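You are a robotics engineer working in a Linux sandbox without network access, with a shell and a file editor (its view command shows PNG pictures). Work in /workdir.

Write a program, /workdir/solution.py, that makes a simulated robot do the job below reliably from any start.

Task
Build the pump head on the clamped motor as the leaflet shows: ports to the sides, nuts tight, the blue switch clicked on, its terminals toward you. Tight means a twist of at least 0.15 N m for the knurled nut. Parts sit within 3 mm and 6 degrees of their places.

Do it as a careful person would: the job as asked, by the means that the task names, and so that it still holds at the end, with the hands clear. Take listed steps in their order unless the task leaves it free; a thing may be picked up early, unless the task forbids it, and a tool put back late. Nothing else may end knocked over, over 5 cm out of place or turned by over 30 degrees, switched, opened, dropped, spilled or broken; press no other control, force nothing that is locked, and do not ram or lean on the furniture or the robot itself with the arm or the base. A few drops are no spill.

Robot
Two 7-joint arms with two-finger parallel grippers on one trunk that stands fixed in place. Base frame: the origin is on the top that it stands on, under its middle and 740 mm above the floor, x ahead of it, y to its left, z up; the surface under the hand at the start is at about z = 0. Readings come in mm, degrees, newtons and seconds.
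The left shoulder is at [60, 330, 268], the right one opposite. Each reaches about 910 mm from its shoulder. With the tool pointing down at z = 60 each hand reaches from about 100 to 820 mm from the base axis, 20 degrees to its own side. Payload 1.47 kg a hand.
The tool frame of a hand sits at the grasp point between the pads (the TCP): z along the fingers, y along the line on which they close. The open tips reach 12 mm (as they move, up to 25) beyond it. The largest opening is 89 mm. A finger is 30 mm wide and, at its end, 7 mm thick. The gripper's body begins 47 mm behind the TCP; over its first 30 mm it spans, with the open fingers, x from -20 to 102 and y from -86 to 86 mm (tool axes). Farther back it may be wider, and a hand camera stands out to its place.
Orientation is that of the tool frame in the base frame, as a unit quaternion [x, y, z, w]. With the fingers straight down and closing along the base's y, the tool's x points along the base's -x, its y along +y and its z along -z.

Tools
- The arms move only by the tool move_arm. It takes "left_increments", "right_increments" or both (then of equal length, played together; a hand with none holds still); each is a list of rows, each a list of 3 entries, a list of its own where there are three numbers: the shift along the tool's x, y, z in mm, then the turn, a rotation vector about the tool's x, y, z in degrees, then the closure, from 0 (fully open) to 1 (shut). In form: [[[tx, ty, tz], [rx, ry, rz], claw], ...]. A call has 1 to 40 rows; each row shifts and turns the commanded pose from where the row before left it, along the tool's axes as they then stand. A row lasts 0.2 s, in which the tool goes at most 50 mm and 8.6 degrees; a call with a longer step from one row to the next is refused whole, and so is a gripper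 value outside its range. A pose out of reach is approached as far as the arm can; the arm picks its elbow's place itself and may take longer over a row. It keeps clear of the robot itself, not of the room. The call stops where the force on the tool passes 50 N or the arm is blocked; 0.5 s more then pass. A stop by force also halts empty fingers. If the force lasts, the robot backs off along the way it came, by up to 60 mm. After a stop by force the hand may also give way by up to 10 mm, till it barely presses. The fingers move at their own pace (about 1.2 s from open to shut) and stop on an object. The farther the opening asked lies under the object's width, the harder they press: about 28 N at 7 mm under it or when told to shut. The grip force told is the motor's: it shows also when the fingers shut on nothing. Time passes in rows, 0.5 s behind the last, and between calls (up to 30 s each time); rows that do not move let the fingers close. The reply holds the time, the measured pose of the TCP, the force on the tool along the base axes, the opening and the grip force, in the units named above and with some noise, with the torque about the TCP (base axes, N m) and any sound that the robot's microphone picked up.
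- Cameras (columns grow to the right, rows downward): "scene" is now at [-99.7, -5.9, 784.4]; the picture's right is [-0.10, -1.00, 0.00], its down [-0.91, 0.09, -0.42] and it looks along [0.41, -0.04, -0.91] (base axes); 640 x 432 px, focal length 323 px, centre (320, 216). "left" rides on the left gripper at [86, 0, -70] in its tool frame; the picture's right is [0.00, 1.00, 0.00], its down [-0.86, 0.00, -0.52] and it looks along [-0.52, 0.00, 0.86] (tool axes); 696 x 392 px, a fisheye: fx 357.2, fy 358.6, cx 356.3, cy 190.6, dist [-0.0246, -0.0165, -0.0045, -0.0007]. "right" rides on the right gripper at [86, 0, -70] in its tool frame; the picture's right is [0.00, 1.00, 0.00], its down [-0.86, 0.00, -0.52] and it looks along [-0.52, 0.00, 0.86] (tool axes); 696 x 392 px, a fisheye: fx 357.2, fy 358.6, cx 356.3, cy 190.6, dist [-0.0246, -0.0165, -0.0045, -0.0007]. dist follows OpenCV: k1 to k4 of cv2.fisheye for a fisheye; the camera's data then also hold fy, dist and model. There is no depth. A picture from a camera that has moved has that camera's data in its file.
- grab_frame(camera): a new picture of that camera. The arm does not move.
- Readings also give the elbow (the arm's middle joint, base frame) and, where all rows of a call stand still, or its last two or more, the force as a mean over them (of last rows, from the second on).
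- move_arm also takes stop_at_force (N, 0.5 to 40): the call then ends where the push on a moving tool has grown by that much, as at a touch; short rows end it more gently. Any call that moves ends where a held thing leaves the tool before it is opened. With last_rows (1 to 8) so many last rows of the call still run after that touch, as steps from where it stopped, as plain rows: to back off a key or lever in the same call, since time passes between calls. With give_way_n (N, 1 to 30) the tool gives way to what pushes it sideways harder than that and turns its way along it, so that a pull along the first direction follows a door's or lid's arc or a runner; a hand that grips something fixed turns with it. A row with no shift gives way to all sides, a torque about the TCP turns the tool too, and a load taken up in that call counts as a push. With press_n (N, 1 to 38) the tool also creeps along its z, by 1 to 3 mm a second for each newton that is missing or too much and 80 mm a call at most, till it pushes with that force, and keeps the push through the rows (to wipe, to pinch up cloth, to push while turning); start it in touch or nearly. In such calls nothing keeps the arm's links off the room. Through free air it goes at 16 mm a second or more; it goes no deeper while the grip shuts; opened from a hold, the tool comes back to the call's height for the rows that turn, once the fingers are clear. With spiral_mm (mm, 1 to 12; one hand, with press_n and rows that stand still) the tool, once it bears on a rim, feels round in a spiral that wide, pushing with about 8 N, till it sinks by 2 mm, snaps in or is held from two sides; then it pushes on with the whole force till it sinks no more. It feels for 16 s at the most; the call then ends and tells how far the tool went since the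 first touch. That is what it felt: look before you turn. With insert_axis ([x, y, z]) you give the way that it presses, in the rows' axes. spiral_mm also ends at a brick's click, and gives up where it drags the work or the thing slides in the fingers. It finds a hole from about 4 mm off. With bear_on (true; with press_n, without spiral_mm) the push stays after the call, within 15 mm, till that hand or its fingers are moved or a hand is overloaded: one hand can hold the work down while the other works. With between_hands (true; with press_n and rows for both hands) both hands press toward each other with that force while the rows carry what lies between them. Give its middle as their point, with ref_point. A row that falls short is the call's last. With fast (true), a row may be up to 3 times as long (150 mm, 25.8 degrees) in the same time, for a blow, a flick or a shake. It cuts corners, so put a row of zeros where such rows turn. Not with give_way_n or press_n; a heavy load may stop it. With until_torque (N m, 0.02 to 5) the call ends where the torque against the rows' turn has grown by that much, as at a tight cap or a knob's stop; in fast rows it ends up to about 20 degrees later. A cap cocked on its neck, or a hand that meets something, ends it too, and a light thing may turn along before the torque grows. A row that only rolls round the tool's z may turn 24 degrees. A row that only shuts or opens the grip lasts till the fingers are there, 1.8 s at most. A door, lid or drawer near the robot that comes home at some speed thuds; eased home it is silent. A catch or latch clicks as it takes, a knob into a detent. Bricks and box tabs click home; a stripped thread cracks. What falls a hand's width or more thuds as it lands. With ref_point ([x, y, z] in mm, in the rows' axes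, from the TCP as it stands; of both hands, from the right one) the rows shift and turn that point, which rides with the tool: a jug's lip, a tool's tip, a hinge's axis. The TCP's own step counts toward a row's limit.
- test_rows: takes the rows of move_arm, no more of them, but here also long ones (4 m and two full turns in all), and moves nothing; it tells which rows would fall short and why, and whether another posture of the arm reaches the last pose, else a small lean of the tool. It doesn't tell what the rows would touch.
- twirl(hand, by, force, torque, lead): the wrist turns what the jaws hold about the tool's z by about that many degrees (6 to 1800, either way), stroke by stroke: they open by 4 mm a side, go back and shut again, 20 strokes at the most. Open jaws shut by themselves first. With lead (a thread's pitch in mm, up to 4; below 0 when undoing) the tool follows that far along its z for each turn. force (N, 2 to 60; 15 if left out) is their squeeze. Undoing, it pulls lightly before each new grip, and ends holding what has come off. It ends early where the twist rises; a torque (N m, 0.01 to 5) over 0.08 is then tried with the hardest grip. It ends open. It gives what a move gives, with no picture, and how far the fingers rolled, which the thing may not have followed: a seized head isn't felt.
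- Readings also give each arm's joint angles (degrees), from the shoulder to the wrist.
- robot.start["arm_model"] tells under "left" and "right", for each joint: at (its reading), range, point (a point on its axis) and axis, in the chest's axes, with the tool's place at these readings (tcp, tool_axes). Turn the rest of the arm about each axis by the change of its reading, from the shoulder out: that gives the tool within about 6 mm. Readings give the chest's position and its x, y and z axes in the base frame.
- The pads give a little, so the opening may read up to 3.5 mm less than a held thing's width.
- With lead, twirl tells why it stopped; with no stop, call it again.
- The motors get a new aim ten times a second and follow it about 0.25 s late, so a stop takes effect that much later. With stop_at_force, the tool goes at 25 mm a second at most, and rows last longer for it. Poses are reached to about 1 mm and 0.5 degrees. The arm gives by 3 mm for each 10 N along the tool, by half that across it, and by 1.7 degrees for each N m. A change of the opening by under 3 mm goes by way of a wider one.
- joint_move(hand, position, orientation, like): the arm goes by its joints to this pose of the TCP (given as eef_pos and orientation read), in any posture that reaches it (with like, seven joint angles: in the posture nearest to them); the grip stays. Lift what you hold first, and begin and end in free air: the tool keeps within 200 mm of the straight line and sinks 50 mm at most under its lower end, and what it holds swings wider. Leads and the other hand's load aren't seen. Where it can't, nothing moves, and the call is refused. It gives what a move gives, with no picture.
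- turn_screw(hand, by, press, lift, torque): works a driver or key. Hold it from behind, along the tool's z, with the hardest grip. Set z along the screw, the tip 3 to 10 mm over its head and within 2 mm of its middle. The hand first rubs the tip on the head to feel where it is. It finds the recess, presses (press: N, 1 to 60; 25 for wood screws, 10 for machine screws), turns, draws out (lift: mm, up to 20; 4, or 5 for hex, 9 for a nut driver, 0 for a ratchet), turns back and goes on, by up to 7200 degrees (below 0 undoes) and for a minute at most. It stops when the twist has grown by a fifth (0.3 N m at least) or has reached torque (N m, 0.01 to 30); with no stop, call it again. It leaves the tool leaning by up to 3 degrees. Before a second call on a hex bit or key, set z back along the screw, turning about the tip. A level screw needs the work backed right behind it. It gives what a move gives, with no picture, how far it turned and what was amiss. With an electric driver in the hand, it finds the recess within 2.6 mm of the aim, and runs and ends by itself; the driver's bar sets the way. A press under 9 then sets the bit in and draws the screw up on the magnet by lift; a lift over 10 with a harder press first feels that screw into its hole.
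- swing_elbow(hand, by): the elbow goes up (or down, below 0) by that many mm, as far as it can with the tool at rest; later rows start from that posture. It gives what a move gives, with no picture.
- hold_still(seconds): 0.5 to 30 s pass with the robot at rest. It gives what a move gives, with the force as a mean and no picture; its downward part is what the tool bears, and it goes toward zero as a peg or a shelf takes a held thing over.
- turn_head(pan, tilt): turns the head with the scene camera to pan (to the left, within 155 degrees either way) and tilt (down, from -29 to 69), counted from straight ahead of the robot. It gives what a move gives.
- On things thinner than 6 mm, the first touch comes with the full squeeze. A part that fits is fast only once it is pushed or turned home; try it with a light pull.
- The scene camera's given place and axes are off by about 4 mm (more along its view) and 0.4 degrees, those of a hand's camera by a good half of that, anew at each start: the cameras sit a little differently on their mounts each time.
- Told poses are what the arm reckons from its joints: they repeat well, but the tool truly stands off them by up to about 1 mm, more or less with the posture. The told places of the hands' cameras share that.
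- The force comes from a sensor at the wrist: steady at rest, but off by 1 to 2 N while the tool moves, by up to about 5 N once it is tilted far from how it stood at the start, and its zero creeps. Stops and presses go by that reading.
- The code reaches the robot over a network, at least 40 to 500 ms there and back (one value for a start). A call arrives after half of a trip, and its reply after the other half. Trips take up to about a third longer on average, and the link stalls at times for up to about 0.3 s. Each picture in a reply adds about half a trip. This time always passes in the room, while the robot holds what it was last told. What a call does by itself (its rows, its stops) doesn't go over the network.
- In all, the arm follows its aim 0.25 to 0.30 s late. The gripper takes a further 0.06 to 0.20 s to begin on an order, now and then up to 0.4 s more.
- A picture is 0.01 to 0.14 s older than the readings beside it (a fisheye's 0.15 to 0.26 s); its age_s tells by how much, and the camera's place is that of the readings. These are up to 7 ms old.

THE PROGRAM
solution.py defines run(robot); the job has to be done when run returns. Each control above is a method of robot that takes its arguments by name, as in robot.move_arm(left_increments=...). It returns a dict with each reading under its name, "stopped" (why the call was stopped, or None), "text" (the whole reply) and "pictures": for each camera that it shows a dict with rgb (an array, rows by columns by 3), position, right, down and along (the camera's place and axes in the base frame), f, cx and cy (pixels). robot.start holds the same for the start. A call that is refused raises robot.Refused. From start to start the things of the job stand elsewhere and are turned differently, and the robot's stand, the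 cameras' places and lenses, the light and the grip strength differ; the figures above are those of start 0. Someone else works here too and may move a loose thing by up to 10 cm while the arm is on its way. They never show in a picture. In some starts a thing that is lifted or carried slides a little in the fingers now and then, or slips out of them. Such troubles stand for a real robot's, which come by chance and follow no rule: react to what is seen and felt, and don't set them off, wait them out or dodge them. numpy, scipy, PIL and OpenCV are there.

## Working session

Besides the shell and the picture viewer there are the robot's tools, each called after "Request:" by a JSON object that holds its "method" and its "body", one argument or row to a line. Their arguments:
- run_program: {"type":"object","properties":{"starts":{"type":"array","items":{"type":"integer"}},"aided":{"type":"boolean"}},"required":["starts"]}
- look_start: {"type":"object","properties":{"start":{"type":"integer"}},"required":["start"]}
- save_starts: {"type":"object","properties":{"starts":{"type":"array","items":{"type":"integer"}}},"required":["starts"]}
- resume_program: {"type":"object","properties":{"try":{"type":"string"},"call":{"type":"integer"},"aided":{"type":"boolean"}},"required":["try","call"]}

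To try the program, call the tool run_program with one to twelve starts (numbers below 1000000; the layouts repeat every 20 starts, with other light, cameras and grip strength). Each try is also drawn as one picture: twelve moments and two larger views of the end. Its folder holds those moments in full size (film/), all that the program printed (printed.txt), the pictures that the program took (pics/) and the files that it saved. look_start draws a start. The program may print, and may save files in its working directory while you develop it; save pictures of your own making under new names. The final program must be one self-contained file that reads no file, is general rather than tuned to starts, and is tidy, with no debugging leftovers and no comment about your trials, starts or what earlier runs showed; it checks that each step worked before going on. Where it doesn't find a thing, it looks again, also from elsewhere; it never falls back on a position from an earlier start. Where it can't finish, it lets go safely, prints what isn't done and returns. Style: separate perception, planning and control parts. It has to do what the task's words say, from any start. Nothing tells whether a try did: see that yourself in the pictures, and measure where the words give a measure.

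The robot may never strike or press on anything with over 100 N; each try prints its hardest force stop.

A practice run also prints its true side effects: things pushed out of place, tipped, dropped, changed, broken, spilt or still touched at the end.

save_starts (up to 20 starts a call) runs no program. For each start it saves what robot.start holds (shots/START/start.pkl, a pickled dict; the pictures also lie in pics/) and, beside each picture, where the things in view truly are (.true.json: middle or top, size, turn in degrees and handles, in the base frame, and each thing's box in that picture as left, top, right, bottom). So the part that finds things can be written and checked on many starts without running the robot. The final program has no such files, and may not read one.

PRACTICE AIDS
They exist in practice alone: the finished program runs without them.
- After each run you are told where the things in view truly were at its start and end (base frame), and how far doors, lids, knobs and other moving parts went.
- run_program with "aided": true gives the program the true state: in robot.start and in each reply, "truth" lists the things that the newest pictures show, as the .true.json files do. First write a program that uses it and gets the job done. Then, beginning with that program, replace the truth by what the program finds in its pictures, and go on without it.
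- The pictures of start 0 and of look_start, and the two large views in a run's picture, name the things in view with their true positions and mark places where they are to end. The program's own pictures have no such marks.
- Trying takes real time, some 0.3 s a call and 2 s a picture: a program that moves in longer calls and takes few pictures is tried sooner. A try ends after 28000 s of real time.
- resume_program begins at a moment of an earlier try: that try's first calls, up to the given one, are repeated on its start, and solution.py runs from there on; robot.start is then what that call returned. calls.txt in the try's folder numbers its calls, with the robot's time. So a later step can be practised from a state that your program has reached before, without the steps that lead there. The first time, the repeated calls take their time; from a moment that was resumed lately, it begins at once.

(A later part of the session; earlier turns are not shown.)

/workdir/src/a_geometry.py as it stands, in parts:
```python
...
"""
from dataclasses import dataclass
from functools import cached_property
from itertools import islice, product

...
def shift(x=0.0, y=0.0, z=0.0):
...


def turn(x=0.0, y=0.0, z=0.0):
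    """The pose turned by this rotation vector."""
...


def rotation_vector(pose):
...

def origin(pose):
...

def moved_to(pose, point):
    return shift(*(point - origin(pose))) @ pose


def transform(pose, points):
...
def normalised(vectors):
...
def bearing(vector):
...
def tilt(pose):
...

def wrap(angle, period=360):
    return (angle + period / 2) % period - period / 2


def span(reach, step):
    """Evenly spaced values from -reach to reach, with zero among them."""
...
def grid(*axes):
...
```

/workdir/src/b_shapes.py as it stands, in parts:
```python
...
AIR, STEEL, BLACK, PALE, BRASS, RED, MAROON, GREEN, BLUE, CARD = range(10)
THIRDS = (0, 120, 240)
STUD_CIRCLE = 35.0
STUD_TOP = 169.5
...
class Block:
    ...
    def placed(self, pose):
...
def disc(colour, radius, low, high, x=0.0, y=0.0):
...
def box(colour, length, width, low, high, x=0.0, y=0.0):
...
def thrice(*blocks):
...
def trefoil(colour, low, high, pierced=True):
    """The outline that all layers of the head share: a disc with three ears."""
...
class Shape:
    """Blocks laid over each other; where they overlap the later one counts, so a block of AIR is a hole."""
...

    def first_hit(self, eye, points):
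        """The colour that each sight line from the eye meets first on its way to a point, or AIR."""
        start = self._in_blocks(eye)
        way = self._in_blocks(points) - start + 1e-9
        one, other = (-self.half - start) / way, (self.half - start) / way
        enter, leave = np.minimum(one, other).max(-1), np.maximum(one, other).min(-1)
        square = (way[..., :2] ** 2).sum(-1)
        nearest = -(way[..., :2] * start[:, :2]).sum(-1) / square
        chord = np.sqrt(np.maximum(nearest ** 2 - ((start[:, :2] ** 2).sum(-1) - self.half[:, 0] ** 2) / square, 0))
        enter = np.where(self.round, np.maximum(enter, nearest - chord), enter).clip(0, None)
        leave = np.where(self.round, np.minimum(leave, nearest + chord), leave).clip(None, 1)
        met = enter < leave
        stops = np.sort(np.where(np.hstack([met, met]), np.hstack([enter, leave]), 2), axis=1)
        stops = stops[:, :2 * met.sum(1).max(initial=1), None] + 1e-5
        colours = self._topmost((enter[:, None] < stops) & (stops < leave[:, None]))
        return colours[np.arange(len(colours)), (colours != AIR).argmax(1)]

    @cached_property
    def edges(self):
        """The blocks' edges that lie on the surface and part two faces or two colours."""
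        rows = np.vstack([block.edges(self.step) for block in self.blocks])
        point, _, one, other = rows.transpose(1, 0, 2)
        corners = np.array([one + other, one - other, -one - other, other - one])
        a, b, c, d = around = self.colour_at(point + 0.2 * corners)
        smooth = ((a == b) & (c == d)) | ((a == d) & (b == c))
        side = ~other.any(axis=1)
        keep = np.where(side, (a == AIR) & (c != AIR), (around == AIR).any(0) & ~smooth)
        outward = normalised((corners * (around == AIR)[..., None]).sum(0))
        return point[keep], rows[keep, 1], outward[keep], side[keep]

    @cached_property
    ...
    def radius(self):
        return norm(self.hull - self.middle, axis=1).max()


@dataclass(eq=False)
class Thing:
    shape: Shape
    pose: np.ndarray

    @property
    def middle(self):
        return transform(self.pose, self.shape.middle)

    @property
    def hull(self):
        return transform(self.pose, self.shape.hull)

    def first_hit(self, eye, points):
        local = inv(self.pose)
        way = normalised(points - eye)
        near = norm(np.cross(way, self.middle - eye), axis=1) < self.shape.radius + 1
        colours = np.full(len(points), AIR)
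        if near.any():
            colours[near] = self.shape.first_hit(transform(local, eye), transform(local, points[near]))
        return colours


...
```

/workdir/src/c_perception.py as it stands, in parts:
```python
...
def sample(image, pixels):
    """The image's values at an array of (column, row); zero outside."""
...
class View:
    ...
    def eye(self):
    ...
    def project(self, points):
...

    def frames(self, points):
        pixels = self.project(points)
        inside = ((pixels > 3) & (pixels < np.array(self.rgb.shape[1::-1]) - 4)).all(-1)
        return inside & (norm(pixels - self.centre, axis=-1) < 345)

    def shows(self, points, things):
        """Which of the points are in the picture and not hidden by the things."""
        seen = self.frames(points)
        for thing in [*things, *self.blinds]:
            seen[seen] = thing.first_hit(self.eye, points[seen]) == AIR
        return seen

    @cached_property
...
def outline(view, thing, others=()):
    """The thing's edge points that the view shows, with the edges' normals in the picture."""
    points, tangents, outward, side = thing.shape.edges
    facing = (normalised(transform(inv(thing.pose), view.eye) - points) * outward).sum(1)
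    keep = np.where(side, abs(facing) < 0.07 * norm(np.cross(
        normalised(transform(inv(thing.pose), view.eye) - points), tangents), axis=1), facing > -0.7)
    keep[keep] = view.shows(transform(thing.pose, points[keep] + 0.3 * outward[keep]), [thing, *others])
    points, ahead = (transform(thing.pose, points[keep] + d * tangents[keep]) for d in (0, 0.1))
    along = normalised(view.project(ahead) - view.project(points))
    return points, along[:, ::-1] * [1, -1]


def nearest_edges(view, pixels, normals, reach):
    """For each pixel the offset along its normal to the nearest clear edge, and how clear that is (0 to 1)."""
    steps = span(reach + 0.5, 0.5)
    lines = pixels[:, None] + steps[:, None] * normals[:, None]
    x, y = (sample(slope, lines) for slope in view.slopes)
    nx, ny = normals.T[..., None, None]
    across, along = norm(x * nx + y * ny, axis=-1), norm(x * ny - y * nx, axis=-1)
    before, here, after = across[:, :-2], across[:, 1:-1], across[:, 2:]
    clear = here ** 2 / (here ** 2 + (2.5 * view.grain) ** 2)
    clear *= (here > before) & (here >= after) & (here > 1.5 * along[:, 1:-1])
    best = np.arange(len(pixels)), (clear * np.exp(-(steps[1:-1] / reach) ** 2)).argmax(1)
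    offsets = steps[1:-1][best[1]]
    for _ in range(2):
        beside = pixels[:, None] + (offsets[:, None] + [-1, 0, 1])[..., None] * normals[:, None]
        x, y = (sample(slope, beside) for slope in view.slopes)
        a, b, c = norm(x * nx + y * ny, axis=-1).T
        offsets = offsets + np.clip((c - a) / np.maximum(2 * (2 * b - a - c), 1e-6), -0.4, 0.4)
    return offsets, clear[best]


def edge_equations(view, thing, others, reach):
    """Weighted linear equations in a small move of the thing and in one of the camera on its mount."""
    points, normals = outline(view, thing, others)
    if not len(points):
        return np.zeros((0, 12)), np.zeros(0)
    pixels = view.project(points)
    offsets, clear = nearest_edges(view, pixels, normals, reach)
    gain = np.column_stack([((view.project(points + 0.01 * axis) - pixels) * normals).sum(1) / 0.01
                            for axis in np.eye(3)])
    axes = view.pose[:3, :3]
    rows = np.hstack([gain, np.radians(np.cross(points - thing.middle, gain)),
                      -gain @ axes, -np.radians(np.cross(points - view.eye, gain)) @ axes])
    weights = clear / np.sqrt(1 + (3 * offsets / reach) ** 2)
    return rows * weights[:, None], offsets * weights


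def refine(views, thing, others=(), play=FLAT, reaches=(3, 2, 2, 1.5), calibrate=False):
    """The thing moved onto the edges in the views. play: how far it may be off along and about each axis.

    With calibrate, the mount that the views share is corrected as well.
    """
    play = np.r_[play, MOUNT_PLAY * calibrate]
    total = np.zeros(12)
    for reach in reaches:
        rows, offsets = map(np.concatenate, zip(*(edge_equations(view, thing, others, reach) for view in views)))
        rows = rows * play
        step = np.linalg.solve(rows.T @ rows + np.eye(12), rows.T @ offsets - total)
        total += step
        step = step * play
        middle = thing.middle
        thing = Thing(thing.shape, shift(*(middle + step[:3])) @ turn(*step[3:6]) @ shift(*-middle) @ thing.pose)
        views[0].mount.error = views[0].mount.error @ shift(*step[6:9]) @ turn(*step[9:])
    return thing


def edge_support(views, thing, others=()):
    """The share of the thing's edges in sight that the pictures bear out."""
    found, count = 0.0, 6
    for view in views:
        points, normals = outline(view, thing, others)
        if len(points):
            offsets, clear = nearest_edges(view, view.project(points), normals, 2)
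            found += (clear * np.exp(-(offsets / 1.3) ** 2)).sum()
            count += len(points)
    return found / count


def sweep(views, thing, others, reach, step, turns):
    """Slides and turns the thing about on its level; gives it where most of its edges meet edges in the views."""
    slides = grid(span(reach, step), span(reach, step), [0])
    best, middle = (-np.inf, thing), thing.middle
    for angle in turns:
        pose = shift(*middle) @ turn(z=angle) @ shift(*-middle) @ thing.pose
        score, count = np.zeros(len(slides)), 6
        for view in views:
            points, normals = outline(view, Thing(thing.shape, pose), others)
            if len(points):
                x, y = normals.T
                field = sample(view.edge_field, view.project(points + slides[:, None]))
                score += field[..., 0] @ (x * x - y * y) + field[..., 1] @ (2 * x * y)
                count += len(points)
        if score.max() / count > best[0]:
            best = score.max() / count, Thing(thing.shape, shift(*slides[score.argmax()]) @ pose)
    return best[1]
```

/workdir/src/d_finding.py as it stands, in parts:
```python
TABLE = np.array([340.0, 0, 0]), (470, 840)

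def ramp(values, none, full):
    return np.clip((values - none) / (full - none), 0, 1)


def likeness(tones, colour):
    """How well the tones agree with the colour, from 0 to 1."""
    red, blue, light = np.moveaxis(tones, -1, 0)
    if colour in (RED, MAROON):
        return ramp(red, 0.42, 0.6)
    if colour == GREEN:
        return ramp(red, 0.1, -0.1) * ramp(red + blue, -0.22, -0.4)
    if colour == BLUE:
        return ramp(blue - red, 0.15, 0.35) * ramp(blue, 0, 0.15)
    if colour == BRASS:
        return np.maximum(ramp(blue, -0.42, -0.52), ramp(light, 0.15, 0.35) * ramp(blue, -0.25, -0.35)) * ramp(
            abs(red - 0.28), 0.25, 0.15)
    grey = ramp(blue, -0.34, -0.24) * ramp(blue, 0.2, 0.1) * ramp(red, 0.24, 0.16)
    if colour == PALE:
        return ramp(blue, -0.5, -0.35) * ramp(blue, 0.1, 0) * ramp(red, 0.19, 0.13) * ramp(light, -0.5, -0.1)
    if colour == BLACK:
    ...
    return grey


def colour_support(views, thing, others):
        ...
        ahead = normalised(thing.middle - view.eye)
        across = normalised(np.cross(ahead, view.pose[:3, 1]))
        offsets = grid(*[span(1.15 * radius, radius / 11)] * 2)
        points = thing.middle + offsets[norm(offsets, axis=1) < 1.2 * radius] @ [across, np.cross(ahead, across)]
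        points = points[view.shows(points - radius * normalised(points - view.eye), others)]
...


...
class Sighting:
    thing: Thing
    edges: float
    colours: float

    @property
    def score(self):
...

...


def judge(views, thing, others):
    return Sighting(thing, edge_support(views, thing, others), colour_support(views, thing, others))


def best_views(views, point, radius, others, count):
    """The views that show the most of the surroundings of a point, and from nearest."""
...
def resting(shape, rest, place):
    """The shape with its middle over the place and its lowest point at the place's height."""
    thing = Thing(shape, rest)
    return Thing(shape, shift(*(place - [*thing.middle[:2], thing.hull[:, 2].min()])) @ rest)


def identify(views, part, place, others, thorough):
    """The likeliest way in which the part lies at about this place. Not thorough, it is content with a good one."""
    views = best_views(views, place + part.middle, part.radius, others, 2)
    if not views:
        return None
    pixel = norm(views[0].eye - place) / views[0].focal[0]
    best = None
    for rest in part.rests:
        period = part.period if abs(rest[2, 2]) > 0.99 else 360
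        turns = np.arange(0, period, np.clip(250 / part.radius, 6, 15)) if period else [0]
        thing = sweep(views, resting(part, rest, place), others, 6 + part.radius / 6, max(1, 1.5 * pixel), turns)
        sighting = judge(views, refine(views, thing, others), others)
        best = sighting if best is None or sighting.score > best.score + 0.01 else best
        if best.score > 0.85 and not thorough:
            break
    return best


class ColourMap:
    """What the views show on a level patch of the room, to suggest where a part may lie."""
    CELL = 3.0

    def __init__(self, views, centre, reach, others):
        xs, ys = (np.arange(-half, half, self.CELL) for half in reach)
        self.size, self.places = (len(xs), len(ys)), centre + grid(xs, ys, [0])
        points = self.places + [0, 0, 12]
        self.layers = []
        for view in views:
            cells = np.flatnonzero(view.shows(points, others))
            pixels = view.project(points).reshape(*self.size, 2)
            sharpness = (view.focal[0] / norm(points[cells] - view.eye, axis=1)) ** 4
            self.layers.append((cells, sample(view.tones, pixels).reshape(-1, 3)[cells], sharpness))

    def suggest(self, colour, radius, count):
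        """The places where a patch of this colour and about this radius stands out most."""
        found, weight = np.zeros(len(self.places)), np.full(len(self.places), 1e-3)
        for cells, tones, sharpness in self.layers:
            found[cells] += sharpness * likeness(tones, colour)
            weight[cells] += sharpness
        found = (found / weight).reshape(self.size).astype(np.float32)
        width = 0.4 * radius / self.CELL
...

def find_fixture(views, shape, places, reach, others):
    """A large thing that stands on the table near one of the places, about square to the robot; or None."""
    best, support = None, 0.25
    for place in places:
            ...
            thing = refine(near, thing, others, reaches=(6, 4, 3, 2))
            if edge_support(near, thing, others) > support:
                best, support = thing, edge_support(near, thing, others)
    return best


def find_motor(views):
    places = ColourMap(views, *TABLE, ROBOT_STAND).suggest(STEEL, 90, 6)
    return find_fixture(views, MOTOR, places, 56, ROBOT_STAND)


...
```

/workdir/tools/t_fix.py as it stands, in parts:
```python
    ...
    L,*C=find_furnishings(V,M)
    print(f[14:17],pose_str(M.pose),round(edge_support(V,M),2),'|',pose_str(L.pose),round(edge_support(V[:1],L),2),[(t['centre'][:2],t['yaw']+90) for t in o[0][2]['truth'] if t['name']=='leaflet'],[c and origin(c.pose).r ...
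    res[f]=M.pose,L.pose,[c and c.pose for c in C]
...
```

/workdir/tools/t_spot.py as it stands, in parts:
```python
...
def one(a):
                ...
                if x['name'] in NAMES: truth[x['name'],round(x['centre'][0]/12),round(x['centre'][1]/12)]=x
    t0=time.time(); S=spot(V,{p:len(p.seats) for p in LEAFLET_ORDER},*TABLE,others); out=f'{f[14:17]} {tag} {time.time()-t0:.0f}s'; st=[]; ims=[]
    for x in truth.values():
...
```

View /workdir/tmp/a.png

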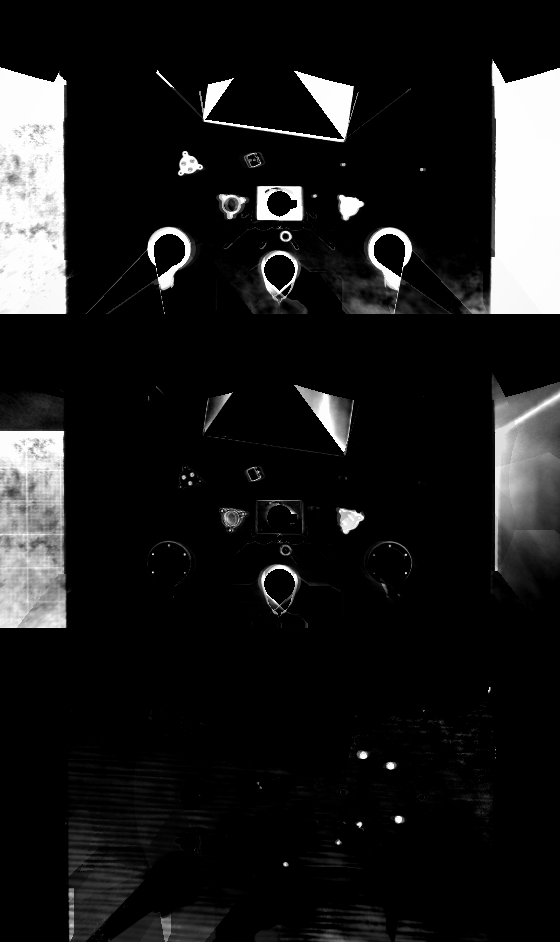

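```bash
cd /workdir && python3 - <<'E'
import re
s=open('src/a_geometry.py').read()
s=s.replace("from dataclasses import dataclass\nfrom functools import cached_property\nfrom itertools import islice, product","from dataclasses import dataclass, replace\nfrom functools import cache, cached_property\nfrom itertools import chain, islice, product")
s=s.replace('''def moved_to(pose, point):
    return shift(*(point - origin(pose))) @ pose
''','''def about(point, motion):
    """The motion with its turn taken about this point."""
    return shift(*point) @ motion @ shift(*-point)


def angle_between(pose, other):
    return norm(rotation_vector(pose.T @ other)) if False else np.degrees(np.arccos(np.clip(((pose[:3, :3] * other[:3, :3]).sum() - 1) / 2, -1, 1)))
'''.replace("norm(rotation_vector(pose.T @ other)) if False else ",""))
s=s.replace('''def wrap(angle''','''def ramp(values, none, full):
    return np.clip((values - none) / (full - none), 0, 1)


def wrap(angle''')
open('src/a_geometry.py','w').write(s)

s=open('src/b_shapes.py').read()
i=s.index('    def first_hit(self, eye, points):\n        local = inv(self.pose)')
s=s[:i]+'''    def moved(self, motion):
        return Thing(self.shape, motion @ self.pose)

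    def distance(self, points):
        return self.shape.distance(transform(inv(self.pose), points))

    def first_hit(self, eye, points):
        local = inv(self.pose)
        way = normalised(points - eye)
        near = norm(np.cross(way, self.middle - eye), axis=1) < self.shape.radius + 1
        colours = np.full(len(points), AIR)
        if near.any():
            colours[near] = self.shape.first_hit(transform(local, eye), transform(local, points[near]))
        return colours

    def turned_like(self, other):
        """The same part, its frame turned as near to the other's as its symmetry allows."""
        relative = inv(self.pose) @ other.pose
        angle = bearing([relative[0, 0] + relative[1, 1], relative[1, 0] - relative[0, 1]])
        left_over = wrap(angle, self.shape.period) if self.shape.period else 0
        return Thing(self.shape, self.pose @ turn(z=angle - left_over))

    def matches(self, other, distance, angle):
        return (norm(self.middle - other.middle) < distance
                and angle_between(self.turned_like(other).pose, other.pose) < angle)


@dataclass
class Pinch:
    """Two opposite flanks of a part. The pose lies between them, its y across.

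    patch: how far the flanks reach along the pose's x and z.
    """
    pose: np.ndarray
    width: float
    patch: tuple


def across(width, low, high, angle=90, off_axis=0.0, length=0.0):
    pose = turn(z=angle) @ shift(off_axis, 0, (low + high) / 2) @ turn(z=-90)
    return Pinch(pose, width, (length / 2, (high - low) / 2))


def end_to_end(height, radius):
    return Pinch(shift(z=height / 2) @ turn(x=90), height, (radius, radius))


class Part(Shape):
    """A part of the pump. Its frame is under its middle, and is turned like the motor's once it is in place.

    tints: the colours to look for; seats: where it belongs, in the motor's frame;
    period: the turn after which it looks the same (0: round); rests: rotation vectors of the other ways it may lie;
    pinches: how it is held to be built in; handles: further pinches, to move it on the table;
    tip: the fingertips' height on it; asides: how far the fingers' middle may stand beside the pinch;
    entry: the height over the seat at which it begins to be guided.
    """

    def __init__(self, name, tints, blocks, *, step, seats, period, rests, pinches, handles, tip, asides, entry):
        super().__init__(blocks, step)
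        self.name, self.tints, self.seats, self.period = name, tints, seats, period
        self.rests = [turn(*vector) for vector in [(0, 0, 0), *rests]]
        self.symmetries = [turn(z=angle) for angle in range(0, 360, period or 15)]
        self.pinches, self.handles, self.tip, self.asides, self.entry = pinches, handles, tip, asides, entry


OVER, SIDE, ON_RIM = (180, 0, 0), (0, 90, 0), (0, -90, 0)


def layer(name, colour, blocks, seat, *, rim, tip, rests, period=120):
    ears = range(0, period, 120)
    return Part(name, [colour], blocks, step=2.5, seats=[shift(z=seat)], period=period, rests=rests,
                pinches=[across(69.5, *rim, angle, 7.75) for angle in ears],
                handles=[across(54, *rim, angle + 90) for angle in ears],
                tip=tip, asides=(0, 7, -7), entry=STUD_TOP - seat - rim[0])


CAM = Part(
    "cam bearing", [STEEL, BRASS],
    [disc(STEEL, 15.1, 0, 12), disc(BLACK, 13.3, 11.5, 12), disc(STEEL, 11.3, 11.5, 12), disc(BRASS, 9.7, 0, 12),
     disc(AIR, 4.3, 0, 12, 0, 2.3), box(BRASS, 2, 7, 0, 12, -3.9, 2.3)],
    step=1.5, seats=[shift(0, -2.3, 106)], period=360, rests=[OVER, SIDE],
    pinches=[across(30, 0, 12, angle) for angle in (30, 90, 150)], handles=[end_to_end(12, 9)],
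    tip=3, asides=(8, -8), entry=11.5)
HOUSING = layer(
    "drive housing", STEEL, trefoil(STEEL, 0, 24) + [disc(AIR, 23.3, 0, 24)],
    104, rim=(0, 24), tip=8, rests=[ON_RIM])
DIAPHRAGM = layer(
    "diaphragm", RED, trefoil(RED, 9, 12) + thrice(disc(PALE, 7.5, 0, 9, -13), disc(MAROON, 9.5, 11, 12, -13)),
    119, rim=(9, 12), tip=5, rests=[OVER])
PLATE = layer(
    "valve plate", PALE, trefoil(PALE, 0, 12) + thrice(disc(AIR, 7.45, 4, 12, -15), disc(AIR, 3.4, 0, 4, -15)),
    131, rim=(0, 12), tip=3, rests=[OVER, ON_RIM])
VALVE = Part(
    "check valve", [GREEN],
    [disc(GREEN, 7, 0.7, 17.5), disc(BLACK, 7, 3.2, 4.8), disc(BLACK, 4, 0, 1), disc(PALE, 5, 17, 18)],
    step=1.5, seats=[turn(z=angle) @ shift(-15, 0, 135) for angle in THIRDS], period=0, rests=[OVER, SIDE],
    pinches=[across(14, 1, 17.5)], handles=[end_to_end(18, 4)], tip=10.5, asides=(4, -4), entry=8)
COVER = layer(
    "head cover", BLACK,
    [block.placed(shift(z=10) @ turn(x=90)) for block in (disc(BRASS, 3.8, -48, 48), disc(BLACK, 6, -33, 33))]
    + trefoil(BLACK, 0, 18) + [disc(AIR, 23.3, 0, 12), box(BLACK, 24, 30, 18, 24), box(AIR, 14.8, 21, 18, 24)],
    143, rim=(0, 18), tip=4, period=360,
    rests=[OVER] + [rotation_vector(turn(*ON_RIM) @ turn(z=angle)) for angle in THIRDS])
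NUT = Part(
    "knurled nut", [BRASS],
    [disc(BRASS, 6, 0, 1.5), disc(BRASS, 5, 1.5, 9), disc(BRASS, 9.5, 9, 21), disc(AIR, 2.7, 0, 21)],
    step=1.5, seats=[turn(z=angle) @ shift(STUD_CIRCLE, 0, 161) for angle in THIRDS], period=0,
    rests=[OVER, SIDE, (0, 67, 0)], pinches=[across(19.5, 9, 21)], handles=[end_to_end(21, 5)],
    tip=11, asides=(0,), entry=8.5)
SWITCH = Part(
    "pressure switch", [BLUE],
    [box(PALE, 14, 20, 0, 6), box(BLUE, 25.7, 33.7, 6, 25.2), disc(STEEL, 3.7, 25.2, 28),
     box(BRASS, 9.2, 6.3, 14.7, 15.5, -17.4, 8), box(BRASS, 9.2, 6.3, 14.7, 15.5, -17.4, -8)],
    step=2, seats=[shift(z=161)], period=360, rests=[OVER, SIDE, (90, 0, 0), (-90, 0, 0), (0, -130, 0), (0, -45, 0)],
    pinches=[across(34, 7, 25, length=22)], handles=[end_to_end(28, 3)], tip=10, asides=(10, -10), entry=6)
LEAFLET_ORDER = (CAM, HOUSING, DIAPHRAGM, PLATE, VALVE, COVER, NUT, SWITCH)

MOTOR = Shape(
    [box(STEEL, 99.6, 129.6, 0, 8), disc(STEEL, 37, 8, 28), box(STEEL, 22, 18, 8, 28, 0, -43), disc(STEEL, 27, 28, 96)]
    + trefoil(BLACK, 96, 104, pierced=False) + thrice(disc(STEEL, 2.5, 104, STUD_TOP, STUD_CIRCLE))
    + [disc(STEEL, 8, 104, 106), disc(STEEL, 4, 106, 117.5), box(AIR, 2, 8, 106, 117.5, -3.6)], step=3)
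LEAFLET = Shape([box(PALE, 1, 420, 0, 304).placed(turn(y=30))], step=12)
CARTONS = (Shape([box(CARD, 110, 160, 0, 80)], step=8), Shape([box(CARD, 90, 130, 0, 60)], step=8))

ARM_BASES = {"left": np.array([60.0, 330, 0]), "right": np.array([60.0, -330, 0])}
ARM_FOOT = Shape([disc(PALE, 65, 0, 10), disc(PALE, 48, 10, 300), box(PALE, 60, 40, 0, 50, -70)], step=20)
PARKED_ARM = Shape([disc(PALE, 105, 190, 700), box(PALE, 400, 140, 290, 700, 200)], step=50)
MAST = Shape([disc(STEEL, 46, 0, 50), disc(BLACK, 32, 50, 90), box(BLACK, 174, 50, 90, 107, -19),
              disc(BLACK, 17, 0, 650).placed(shift(z=100) @ turn(y=-12))], step=20)
ROBOT_STAND = [Thing(MAST, shift()), *(Thing(ARM_FOOT, shift(*base)) for base in ARM_BASES.values())]
SHOULDER_HEIGHT, UPPER_ARM, FOREARM, WRIST_OFFSET, HAND_LENGTH = 268, 298, 351, 76, 247
WIDEST = 88.7
CAMERA_IN_TOOL = shift(85.7, 0, -70.1) @ turn(y=-31.17) @ turn(z=90)


def tip_reach(gap):
    """How far the fingertips stand beyond the TCP at this opening."""
    return np.sqrt(55 ** 2 - ((gap - 18) / 2) ** 2) - 29.8


def finger_shape(gap):
    """The fingers as far as the hand's own camera sees them."""
    tip = tip_reach(gap)
    finger = box(BLACK, 32, 11, tip - 50, tip + 1, 0, gap / 2 + 5), box(BLACK, 36, 40, -75, tip - 37, 0, gap / 2 + 20)
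    return Shape([block.placed(turn(z=angle)) for block in finger for angle in (0, 180)], step=20)


@cache
def hand_spheres(gap):
    """The hand as rows of (x, y, z, radius) in the tool's frame."""
    tip, pad = tip_reach(gap), gap / 2
    finger = np.vstack([
        grid(span(11.5, 4.6), [pad + 3.5], tip - np.arange(3.5, 45, 6), [3.5]),
        grid([-14, 14], [pad + 1, pad + 6], [tip - 1], [1]),
        grid([-5, 5], [pad + 8], tip - np.array([17, 25, 33]), [4]),
        *(grid([-12, 0, 12], [pad + out], [tip - back], [8]) for out, back in ((11, 46), (19, 54), (27, 62), (33, 75))),
        [(0, 25, -102, 30), (0, 15, -130, 38)]])
    middle = [(0, 0, -72, 20), (*origin(CAMERA_IN_TOOL), 23), (62, 0, -92, 12), (0, 0, -170, 46), (0, 0, -215, 48)]
    return np.vstack([finger, finger * [1, -1, 1, 1], middle])


def arm_spheres(side, tool, gap, held=None):
    """The hand, what it holds (in the tool's frame) and the forearm as rows of (x, y, z, radius)."""
    hand = hand_spheres(gap)
    if held:
        hand = np.vstack([hand, np.pad(held.hull, ((0, 0), (0, 1)))])
    base, axis, flange = ARM_BASES[side], tool[:3, 2], transform(tool, [0, 0, -HAND_LENGTH])
    wrist = flange + WRIST_OFFSET * normalised(np.cross(axis, np.cross(base - flange, axis)))
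    to_shoulder = base + [0, 0, SHOULDER_HEIGHT] - wrist
    cosine = min(1, (FOREARM ** 2 + to_shoulder @ to_shoulder - UPPER_ARM ** 2) / (2 * FOREARM * norm(to_shoulder)))
    upward = np.cross(to_shoulder, np.cross([0, 0, 1], to_shoulder))
    to_elbow = cosine * normalised(to_shoulder) + np.sqrt(1 - cosine ** 2) * normalised(upward)
    forearm = [(*(wrist + length * to_elbow), 50) for length in (0, 60, 120, 180)]
    return np.vstack([np.column_stack([transform(tool, hand[:, :3]), hand[:, 3]]), forearm])


'''
s=s.replace('''    @property
    def middle(self):
        return transform(self.pose, self.shape.middle)

    @property
    def hull(self):''','''    @cached_property
    def middle(self):
        return transform(self.pose, self.shape.middle)

    @cached_property
    def hull(self):''')
open('src/b_shapes.py','w').write(s)

s=open('src/c_perception.py').read()
s=s.replace('''        middle = thing.middle
        thing = Thing(thing.shape, shift(*(middle + step[:3])) @ turn(*step[3:6]) @ shift(*-middle) @ thing.pose)
''','''        thing = thing.moved(about(thing.middle, shift(*step[:3]) @ turn(*step[3:6])))
''')
s=s.replace('''    best, middle = (-np.inf, thing), thing.middle
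    for angle in turns:
        pose = shift(*middle) @ turn(z=angle) @ shift(*-middle) @ thing.pose
''','''    best = -np.inf, thing
    for angle in turns:
        turned = thing.moved(about(thing.middle, turn(z=angle)))
''').replace("outline(view, Thing(thing.shape, pose), others)","outline(view, turned, others)").replace("Thing(thing.shape, shift(*slides[score.argmax()]) @ pose)","turned.moved(shift(*slides[score.argmax()]))")
s=s.replace('''    facing = (normalised(transform(inv(thing.pose), view.eye) - points) * outward).sum(1)
    keep = np.where(side, abs(facing) < 0.07 * norm(np.cross(
        normalised(transform(inv(thing.pose), view.eye) - points), tangents), axis=1), facing > -0.7)
''','''    sight = normalised(transform(inv(thing.pose), view.eye) - points)
    facing = (sight * outward).sum(1)
    keep = np.where(side, abs(facing) < 0.07 * norm(np.cross(sight, tangents), axis=1), facing > -0.7)
''')
s=s.replace("across, along = norm(x * nx + y * ny, axis=-1), norm(x * ny - y * nx, axis=-1)\n    before, here, after = across[:, :-2], across[:, 1:-1], across[:, 2:]","athwart, along = norm(x * nx + y * ny, axis=-1), norm(x * ny - y * nx, axis=-1)\n    before, here, after = athwart[:, :-2], athwart[:, 1:-1], athwart[:, 2:]")
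s=s.replace('''        seen = self.frames(points)
        for thing in [*things, *self.blinds]:
            seen[seen] = thing.first_hit(self.eye, points[seen]) == AIR
        return seen
''','''        seen, eye = self.frames(points), self.eye
        ways = normalised(points - eye)
        for thing in [*things, *self.blinds]:
            offset = thing.middle - eye
            near = seen & (offset @ offset - (ways @ offset) ** 2 < thing.shape.radius ** 2)
            if near.any():
                seen[near] = thing.first_hit(eye, points[near]) == AIR
        return seen
''')
open('src/c_perception.py','w').write(s)
s=open('src/b_shapes.py').read()
s=s.replace('''        way = normalised(points - eye)
        near = norm(np.cross(way, self.middle - eye), axis=1) < self.shape.radius + 1
        colours = np.full(len(points), AIR)
        if near.any():
            colours[near] = self.shape.first_hit(transform(local, eye), transform(local, points[near]))
        return colours
''','''        return self.shape.first_hit(transform(local, eye), transform(local, points))
''')
open('src/b_shapes.py','w').write(s)

s=open('src/d_finding.py').read()
s=s[s.index('def likeness'):]
s=s.replace("across = normalised(np.cross(ahead, view.pose[:3, 1]))","sideways = normalised(np.cross(ahead, view.pose[:3, 1]))").replace("@ [across, np.cross(ahead, across)]","@ [sideways, np.cross(ahead, sideways)]")
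s=s.replace('''    @property
    def score(self):
        return self.edges + 0.4 * self.colours

    @property
    def sure(self):
        return self.edges > 0.36 and self.colours > 0.2 and self.score > 0.6
''','''    @property
    def score(self):
        """Parts mostly stand upright, so that counts a little."""
        return self.edges + 0.4 * self.colours + 0.06 * (tilt(self.thing.pose) < 20)

    @property
    def likely(self):
        return self.edges > 0.25 and self.colours > 0.2 and self.score > 0.55

    @property
    def sure(self):
        return self.likely and self.score > 0.78
''')
s=s.replace("return Thing(shape, shift(*(place - [*thing.middle[:2], thing.hull[:, 2].min()])) @ rest)","return thing.moved(shift(*(place - [*thing.middle[:2], thing.hull[:, 2].min()])))")
i=s.index('def identify'); j=s.index('def find_fixture')
s=s[:i]+'''def identify(views, part, place, others, thorough):
    """The likeliest way in which the part lies at about this place, or None. Not thorough, a good one will do."""
    views = best_views(views, place + part.middle, part.radius, others, 2)
    sightings = []
    for rest in part.rests if views else []:
        pixel = norm(views[0].eye - place) / views[0].focal[0]
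        period = part.period if abs(rest[2, 2]) > 0.99 else 360
        turns = np.arange(0, period, np.clip(250 / part.radius, 6, 15)) if period else [0]
        thing = sweep(views, resting(part, rest, place), others, 6 + part.radius / 6, max(1, 1.5 * pixel), turns)
        sighting = judge(views, refine(views, thing, others), others)
        if sighting.likely and all(other.distance(sighting.thing.hull).min() > -4 for other in others):
            sightings.append(sighting)
            if sighting.score > 0.9 and not thorough:
                break
    return max(sightings, key=lambda sighting: sighting.score, default=None)


class ColourMap:
    """What the views show on a level patch of the room, to suggest where a part may lie."""
    CELL = 3.0

    def __init__(self, views, centre, reach, others):
        xs, ys = (np.arange(-half, half, self.CELL) for half in reach)
        self.size, self.places = (len(xs), len(ys)), centre + grid(xs, ys, [0])
        points = self.places + [0, 0, 12]
        self.layers = []
        for view in views:
            sight = points - view.eye
            shown = view.shows(points - 11 * sight / sight[:, 2:], others)
            cells = np.flatnonzero(cv2.erode(shown.reshape(self.size).astype(np.uint8), np.ones((3, 3))))
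            tones = sample(view.tones, view.project(points).reshape(*self.size, 2)).reshape(-1, 3)
            self.layers.append((cells, tones[cells], (view.focal[0] / norm(sight[cells], axis=1)) ** 4))

    def suggest(self, colours, radius, count):
        """The places where a patch of these colours and about this radius stands out most."""
        found, weight = np.zeros(len(self.places)), np.full(len(self.places), 1e-3)
        for cells, tones, sharpness in self.layers:
            found[cells] += sharpness * np.max([likeness(tones, colour) for colour in colours], axis=0)
            weight[cells] += sharpness
        found = (found / weight).reshape(self.size).astype(np.float32)
        width = 0.4 * radius / self.CELL
        lump = cv2.GaussianBlur(found, (0, 0), width) - cv2.GaussianBlur(found, (0, 0), 2.5 * width)
        peaks = np.flatnonzero((lump == cv2.dilate(lump, np.ones((int(3 * width) | 1,) * 2))) & (lump > 0.04))
        return self.places[peaks[np.argsort(-lump.flat[peaks])[:count]]]


def spot(views, wanted, centre, reach, others):
    """Sightings of the wanted parts (part: number) that lie on the level of the centre, within reach of it."""
    colour_map = ColourMap(views, centre, reach, others)
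    sightings = []
    for part in filter(wanted.get, PLAINEST_FIRST):
        for place in colour_map.suggest(part.tints, part.radius, sum(wanted.values()) + 5):
            known = [sighting.thing for sighting in sightings if sighting.sure]
            if sum(thing.shape is part for thing in known) == wanted[part]:
                break
            if all(thing.distance(place + [0, 0, 10]) > 4 for thing in known):
                sightings += filter(None, [identify(views, part, place, others, thorough=False)])
    return sightings


def sort_out(sightings, wanted):
    """The things of the best sightings: none in another's place, and no more of a part than wanted."""
    kept = []
    for sighting in sorted(sightings, key=lambda s: -s.score - s.thing.shape.radius / 200):
        thing = sighting.thing
        apart = all(min(thing.distance(other.middle), other.distance(thing.middle)) > 4 for other in kept)
        if apart and sum(other.shape is thing.shape for other in kept) < wanted[thing.shape]:
            kept.append(thing)
    return kept


'''+s[j:]
s=s.replace("places = ColourMap(views, *TABLE, ROBOT_STAND).suggest(STEEL, 90, 6)","places = ColourMap(views, np.array([330.0, 0, 0]), (330, 480), ROBOT_STAND).suggest([STEEL], 90, 5)")
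s=s.replace('''            if edge_support(near, thing, others) > support:
                best, support = thing, edge_support(near, thing, others)
    return best''','''            support, best = max((support, best), (edge_support(near, thing, others), thing), key=lambda pair: pair[0])
    return best''')
open('src/d_finding.py','w').write(s)
s=open('src/c_perception.py').read()
s=s.replace("FLAT = ","PLAINEST_FIRST = (DIAPHRAGM, SWITCH, VALVE, PLATE, COVER, HOUSING, CAM, NUT)\nFLAT = ",1)
open('src/c_perception.py','w').write(s)
s=open('tools/t_spot.py').read()
s=s.replace("S=spot(V,{p:len(p.seats) for p in LEAFLET_ORDER},*TABLE,others);","W={p:len(p.seats) for p in LEAFLET_ORDER}; S=spot(V,W,transform(M.pose,[70,0,0]),(410,645),others); K=sort_out(S,W); S=[s for s in S if s.thing in K];")
open('tools/t_spot.py','w').write(s)
E
export OMP_NUM_THREADS=1; time python3 tools/t_spot.py survey survey2
```

```text
100 survey 18s
   MISSED cam bearing [101.0, -18.0, 6.0] 0
101 survey 22s
   OFF cam bearing [197.0, 170.0, 6.0] tilt 0/0 e 0.4 dy -51 0.61 0.49
   OFF drive housing [217.0, 290.0, 12.0] tilt 0/0 e 4.8 dy -9 0.28 0.66
102 survey 17s
   OFF cam bearing [203.0, 125.0, 6.0] tilt 0/180 e 0.9 dy 137 0.65 0.66
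   MISSED drive housing [279.0, 321.0, 12.0] 0
   FALSE drive housing [ 562. -504.   27.] 0.53 0.22
103 survey 22s
   OFF cam bearing [185.0, 308.0, 6.0] tilt 0/180 e 3.9 dy 134 0.66 0.53
   MISSED drive housing [275.0, 82.0, 12.0] 0
   OFF valve plate [368.0, 230.0, 6.0] tilt 0/0 e 3.0 dy 1 0.69 0.83
   FALSE drive housing [526. 249.  27.] 0.37 0.69
104 survey 23s
   OFF cam bearing [401.0, 66.0, 6.0] tilt 0/180 e 1.6 dy 171 0.62 0.64
   MISSED drive housing [299.0, 303.0, 12.0] 0
   FALSE drive housing [ 541. -509.   27.] 0.47 0.27
105 survey 55s
   OFF drive housing [211.0, 63.0, 12.0] tilt 0/0 e 4.7 dy 5 0.28 0.61
106 survey 21s
106 survey2 13s
   OFF check valve [218.0, -84.0, 9.0] tilt 180/0 e 0.0 dy 0 0.63 0.40
   OFF check valve [278.0, -26.0, 7.0] tilt 90/180 e 0.0 dy 0 0.45 0.40
   OFF knurled nut [281.0, -47.0, 11.0] tilt 180/0 e 0.0 dy 0 0.62 0.84
   OFF knurled nut [222.0, -43.0, 10.0] tilt 90/0 e 0.0 dy 0 0.37 0.74
108 survey 15s
108 survey2 20s
   OFF knurled nut [319.0, 232.0, 10.0] tilt 90/180 e 0.0 dy 0 0.29 0.69
109 survey 17s
   MISSED drive housing [445.0, 5.0, 12.0] 0
   FALSE drive housing [548. 226.  27.] 0.38 0.67
109 survey2 25s
   MISSED drive housing [445.0, 5.0, 12.0] 0
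   OFF knurled nut [304.0, -342.0, 10.0] tilt 67/0 e 0.0 dy 0 0.40 0.69
   FALSE drive housing [548. 226.  27.] 0.37 0.68
117 survey 14s
117 survey2 27s
   OFF check valve [305.0, -400.0, 7.0] tilt 90/0 e 0.0 dy 0 0.49 0.28
118 survey 26s
   OFF drive housing [338.0, 217.0, 12.0] tilt 0/0 e 3.9 dy -2 0.32 0.61
   OFF pressure switch [269.0, -213.0, 13.0] tilt 0/0 e 2.0 dy 179 0.54 0.68
118 survey2 25s
   OFF drive housing [338.0, 217.0, 12.0] tilt 0/0 e 3.8 dy -2 0.31 0.62
119 survey 22s
   OFF cam bearing [187.0, 128.0, 6.0] tilt 0/180 e 1.3 dy 173 0.70 0.65
   OFF check valve [365.0, -310.0, 9.0] tilt 0/0 e 3.7 dy 0 0.60 0.66
   OFF knurled nut [235.0, -248.0, 11.0] tilt 0/0 e 3.2 dy 0 0.51 0.81
119 survey2 12s
   OFF cam bearing [187.0, 128.0, 6.0] tilt 0/180 e 0.5 dy 172 0.71 0.66
   OFF check valve [436.0, -396.0, 7.0] tilt 90/0 e 0.0 dy 0 0.47 0.23
123 survey 14s
   OFF cam bearing [185.0, 308.0, 6.0] tilt 0/180 e 2.5 dy 147 0.65 0.55
123 survey2 61s
   OFF cam bearing [185.0, 308.0, 6.0] tilt 0/180 e 2.4 dy 137 0.63 0.53
   OFF knurled nut [280.0, -205.0, 10.0] tilt 90/0 e 0.0 dy 0 0.33 0.70
   MISSED pressure switch [221.0, -245.0, 31.0] 0
125 survey 23s
   MISSED drive housing [211.0, 63.0, 12.0] 0
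   FALSE drive housing [ 550. -296.   27.] 0.34 0.70
125 survey2 70s
   MISSED drive housing [211.0, 63.0, 12.0] 0
   MISSED head cover [391.0, -481.0, 12.0] 0
   OFF pressure switch [379.0, -486.0, 31.0] tilt 0/0 e 18.5 dy -2 0.39 0.52
   FALSE head cover [205.  58.  12.] 0.60 0.27
   FALSE drive housing [ 551. -296.   27.] 0.35 0.70
drive housing [0.38 0.49 0.62] [0.52 0.63 0.7 ] [0.69 0.79 0.97]
diaphragm [0.52 0.64 0.76] [0.91 0.95 0.97] [0.95 1.08 1.2 ]
valve plate [0.61 0.63 0.67] [0.74 0.77 0.82] [0.97 1.01 1.06]
check valve [0.33 0.54 0.63] [0.48 0.72 0.79] [0.63 0.88 1.01]
head cover [0.35 0.45 0.5 ] [0.57 0.89 0.9 ] [0.72 0.87 0.92]
knurled nut [0.36 0.57 0.62] [0.58 0.82 0.86] [0.71 0.95 1.02]
pressure switch [0.41 0.49 0.55] [0.65 0.67 0.72] [0.76 0.79 0.87]
cam bearing [0.51 0.56 0.61] [0.47 0.52 0.54] [0.82 0.84 0.91]
real	5m3.076s
user	9m11.599s
sys	0m1.719s
```

View /workdir/tmp/a.png

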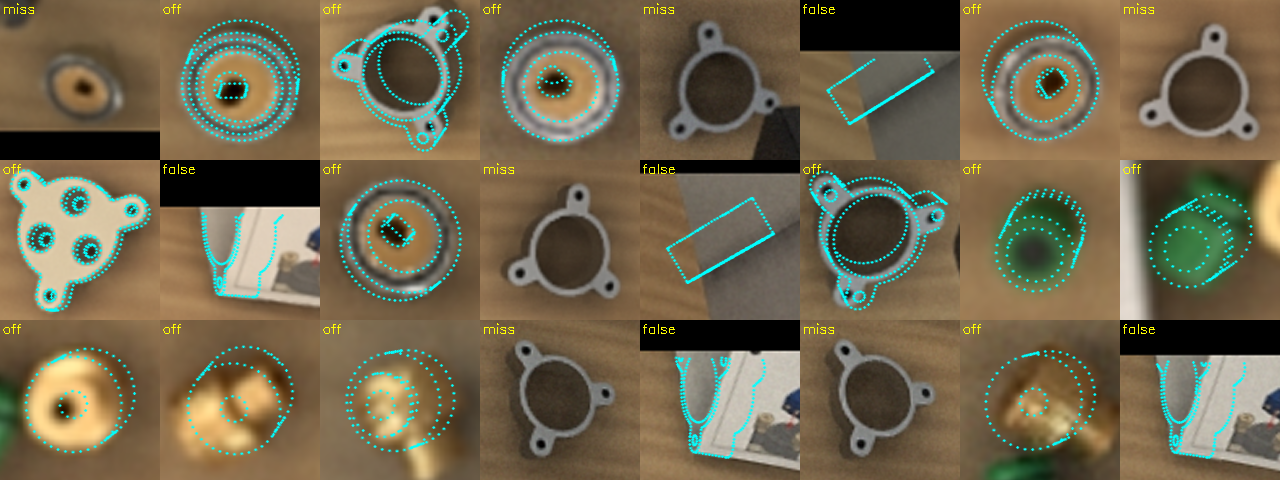

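```bash
cd /workdir && python3 - <<'E'
s=open('src/b_shapes.py').read()
s=s.replace('''        return norm(self.hull - self.middle, axis=1).max()
''','''        return norm(self.hull - self.middle, axis=1).max()

    def cover(self, radii):
        """How much of each circle round its axis the shape covers, seen from above."""
        points = np.array([transform(turn(z=angle), np.outer(radii, [1, 0, 0])) for angle in range(0, 360, 11)])
        return (self.first_hit(np.array([0, 0, 1e4]), points.reshape(-1, 3)) != AIR).reshape(-1, len(radii)).mean(0)
''')
s=s.replace("None] + 1e-5","None] + 1e-7")
open('src/b_shapes.py','w').write(s)
s=open('src/c_perception.py').read()
s=s.replace('''    def frames(self, points):''','''    def gains(self, points):
        """For each of the base's axes, how far the points' pixels move for a millimetre along it."""
        return self.project(points + 0.5 * np.eye(3)[:, None]) - self.project(points - 0.5 * np.eye(3)[:, None])

    def frames(self, points):''')
s=s.replace('''    gain = np.column_stack([((view.project(points + 0.01 * axis) - pixels) * normals).sum(1) / 0.01
                            for axis in np.eye(3)])
''','''    gain = (view.gains(points) * normals).sum(-1).T
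''')
s=s.replace("sample(view.edge_field, view.project(points + slides[:, None]))","sample(view.edge_field, view.project(points) + np.tensordot(slides, view.gains(points), 1))")
s=s.replace('''    """The share of the thing's edges in sight that the pictures bear out."""''','''    """The share of the thing's edge points in sight that the pictures bear out, and their number."""''').replace("    return found / count\n","    return found / count, count\n")
open('src/c_perception.py','w').write(s)
s=open('src/d_finding.py').read()
s=s.replace('''    edges: float
    colours: float
''','''    edges: float
    edge_count: int
    colours: float
''')
s=s.replace('''        """Parts mostly stand upright, so that counts a little."""
        return self.edges + 0.4 * self.colours + 0.06 * (tilt(self.thing.pose) < 20)''','''        return self.edges + 0.4 * self.colours''').replace("self.score > 0.55","self.score > 0.52").replace("self.score > 0.78","self.score > 0.74")
s=s.replace("Sighting(thing, edge_support(views, thing, others), colour","Sighting(thing, *edge_support(views, thing, others), colour")
s=s.replace("6 + part.radius / 6","5 + part.radius / 3")
s=s.replace('''            if sighting.score > 0.9 and not thorough:
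                break
    return max(sightings, key=lambda sighting: sighting.score, default=None)
''','''            if sighting.sure and not thorough:
                break
    return likeliest(sightings)
''')
s=s.replace('''def identify''','''def likeliest(sightings):
    """Of rival sightings of one part the one that explains the most. Upright is the usual way, which counts a little."""
    most = max((sighting.edge_count for sighting in sightings), default=1)
    return max(sightings, default=None,
               key=lambda s: (s.edges - 0.25) * s.edge_count / most + 0.4 * s.colours + 0.03 * s.thing.upright)


def identify''')
s=s.replace('''    def suggest(self, colours, radius, count):
        """The places where a patch of these colours and about this radius stands out most."""''','''    def suggest(self, shape, colours, count):
        """The places where these colours are most like the shape from above, however it is turned."""''')
s=s.replace('''        width = 0.4 * radius / self.CELL
        lump = cv2.GaussianBlur(found, (0, 0), width) - cv2.GaussianBlur(found, (0, 0), 2.5 * width)
        peaks = np.flatnonzero((lump == cv2.dilate(lump, np.ones((int(3 * width) | 1,) * 2))) & (lump > 0.04))
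        return self.places[peaks[np.argsort(-lump.flat[peaks])[:count]]]
''','''        radii = np.arange(0, norm(shape.hull[:, :2], axis=1).max() + 12, 1.0)
        steps = self.CELL * span(radii[-1] // self.CELL, 1)
        distances = np.hypot(steps, steps[:, None])
        inner = cv2.GaussianBlur(np.interp(distances, radii, shape.cover(radii)), (0, 0), 0.8)
        outer = (distances < radii[-1]) * (1 - inner / inner.max()) ** 4
        match = cv2.filter2D(found, -1, inner / inner.sum() - outer / outer.sum())
        peaks = np.flatnonzero((match == cv2.dilate(match, np.ones((len(steps) // 2,) * 2))) & (match > 0.1))
        return self.places[peaks[np.argsort(-match.flat[peaks])[:count]]]
''')
s=s.replace("colour_map.suggest(part.tints, part.radius, sum","colour_map.suggest(part, part.tints, sum")
s=s.replace(".suggest([STEEL], 90, 5)",".suggest(MOTOR, [STEEL], 4)")
s=s.replace('''            support, best = max((support, best), (edge_support(near, thing, others), thing), key=lambda pair: pair[0])
''','''            support, _ = edge_support(near, thing, others)
            if support > least:
                best, least = thing, support
''').replace("best, support = None, 0.25","best, least = None, 0.25")
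s=s.replace("        return self.edges > 0.25 and","        return self.edges > 0.3 and")
open('src/d_finding.py','w').write(s)
s=open('tools/t_fix.py').read()
s=s.replace("edge_support(V,M),2","edge_support(V,M)[0],2").replace("edge_support(V[:1],L),2","edge_support(V[:1],L)[0],2")
open('tools/t_fix.py','w').write(s)
E
sed -i 's/(410,645)/(405,640)/' tools/t_spot.py
export OMP_NUM_THREADS=1; (python3 tools/t_fix.py > tmp/fix.txt 2>&1; python3 tools/t_spot.py survey > tmp/spot.txt 2>&1) > /dev/null 2>&1 &
cd /workdir; grep -h -i -A3 "twirl" runs/013_start3/printed.txt | cut -c1-700 | head -40; grep -h "spiral" -A1 runs/01[12]_start3/printed.txt | cut -c1-600 | head -12
```

```text
twirl t 501.2 pos [334.8, -49.4, 201.0] err [ 0.1 -0.5 -2.8] [ -1.45  -0.18 159.8 ] F [-0.1, 0.0, 0.1] T [-0.01, -0.02, 0.0] gap 29.6 g 0.0 q [12.7, -15.5, 31.5, 135.4, 8.6, 57.9, 149.0]
['stops so far: 2, the hardest at 56 N', 'fingers rolled: 1100.0', 'strokes: 7'] None ['chest position', 'chest axes', 'head pan, tilt', 'stops so far', 'fingers rolled', 'strokes', 'truth', 'pictures']
   TRUTH [([190.0, -382.0, 11.0], -61.0, 0, [0.0, 21.0]), ([200.0, -53.0, 11.0], 131.0, 0, [0.0, 21.0]), ([335.0, -50.0, 174.0], -5.0, 0, [163.0, 184.0])]
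twirl t 561.5 pos [334.8, -50.1, 197.6] err [ 0.  -0.7 -3.4] [  0.76   0.34 -40.09] F [-0.1, 0.0, 0.1] T [-0.01, -0.02, 0.0] gap 29.6 g 0.1 q [-18.2, -26.0, 58.6, 134.8, 25.0, 61.6, 175.7]
['stops so far: 2, the hardest at 56 N', 'fingers rolled: 940.0', 'strokes: 6'] None ['chest position', 'chest axes', 'head pan, tilt', 'stops so far', 'fingers rolled', 'strokes', 'truth', 'pictures']
   TRUTH [([190.0, -382.0, 11.0], -61.0, 0, [0.0, 21.0]), ([200.0, -53.0, 11.0], 131.0, 0, [0.0, 21.0]), ([335.0, -50.0, 172.0], 135.0, 0, [161.0, 182.0])]
twirl t 598.4 pos [334.6, -49.4, 196.4] err [-0.2  0.7 -1.2] [-1.300e-01 -1.000e-02  8.603e+01] F [-0.2, 0.1, 0.0] T [-0.01, -0.03, 0.0] gap 29.6 g 0.1 q [2.2, -17.0, 40.9, 135.6, 13.3, 57.9, 99.2]
['stops so far: 2, the hardest at 56 N', 'fingers rolled: 274.0', 'strokes: 4', 'stopped: the twist at the wrist rose to the torque asked for'] the twist at the wrist rose to the torque asked for ['chest position', 'chest axes', 'head pan, tilt', 'stops so far', 'fingers rolled', 'strokes', 'truth', 'pictures']
   TRUTH [([190.0, -382.0, 11.0], -61.0, 0, [0.0, 21.0]), ([200.0, -53.0, 11.0], 131.0, 0, [0.0, 21.0]), ([335.0, -50.0, 171.0], 15.0, 0, [161.0, 182.0])]
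['stops so far: 2, the hardest at 56 N']
spiral t 212.8 pos [307.4, -50.0, 152.5] err [0. 0. 0.] [0. 0. 0.] F [-0.6, -0.2, 0.9] T [0.04, 0.02, 0.01] gap 69.6 g 28.1 q [36.4, 2.4, 20.9, 127.5, -1.8, 50.1, -31.7]
   bottom at 130.4 ['the left tool went since the first touch: [-0.8, 0.1, -0.4]', 'stopped in row 10 (left hand): it sank and bears again, or is held from two sides; the commanded pose is now the measured one']
--
spiral t 257.8 pos [278.6, -49.8, 170.9] err [0. 0. 0.] [0. 0. 0.] F [-0.3, -0.2, 1.5] T [-0.02, -0.01, 0.0] gap 13.9 g 27.8 q [46.4, -18.5, 5.6, 145.7, 1.8, 52.2, -129.3]
   bottom at 134.3 ['the right tool went since the first touch: [-2.3, 1.0, -8.2]', 'stopped in row 10 (right hand): it sank and bears again, or is held from two sides; the commanded pose is now the measured one']
--
spiral t 299.5 pos [308.3, -33.0, 171.2] err [0. 0. 0.] [0. 0. 0.] F [-0.5, -0.3, 1.4] T [-0.04, -0.01, 0.0] gap 13.6 g 27.5 q [28.9, -12.4, 20.8, 139.1, 4.9, 52.7, -13.8]
   bottom at 134.6 ['the right tool went since the first touch: [-2.9, -0.2, -7.9]', 'stopped in row 10 (right hand): it sank and bears again, or is held from two sides; the commanded pose is now the measured one']
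--
spiral t 345.5 pos [309.1, -68.4, 168.9] err [0. 0. 0.] [0. 0. 0.] F [-0.1, -0.1, 1.6] T [0.01, 0.05, 0.0] gap 13.9 g 27.5 q [93.3, -25.8, -45.8, 145.3, -21.4, 53.1, -58.3]
   bottom at 132.3 ['the right tool went since the first touch: [-1.5, -2.4, -0.8]', 'stopped in row 10 (right hand): it sank and bears again, or is held from two sides; the commanded pose is now the measured one']
--
```

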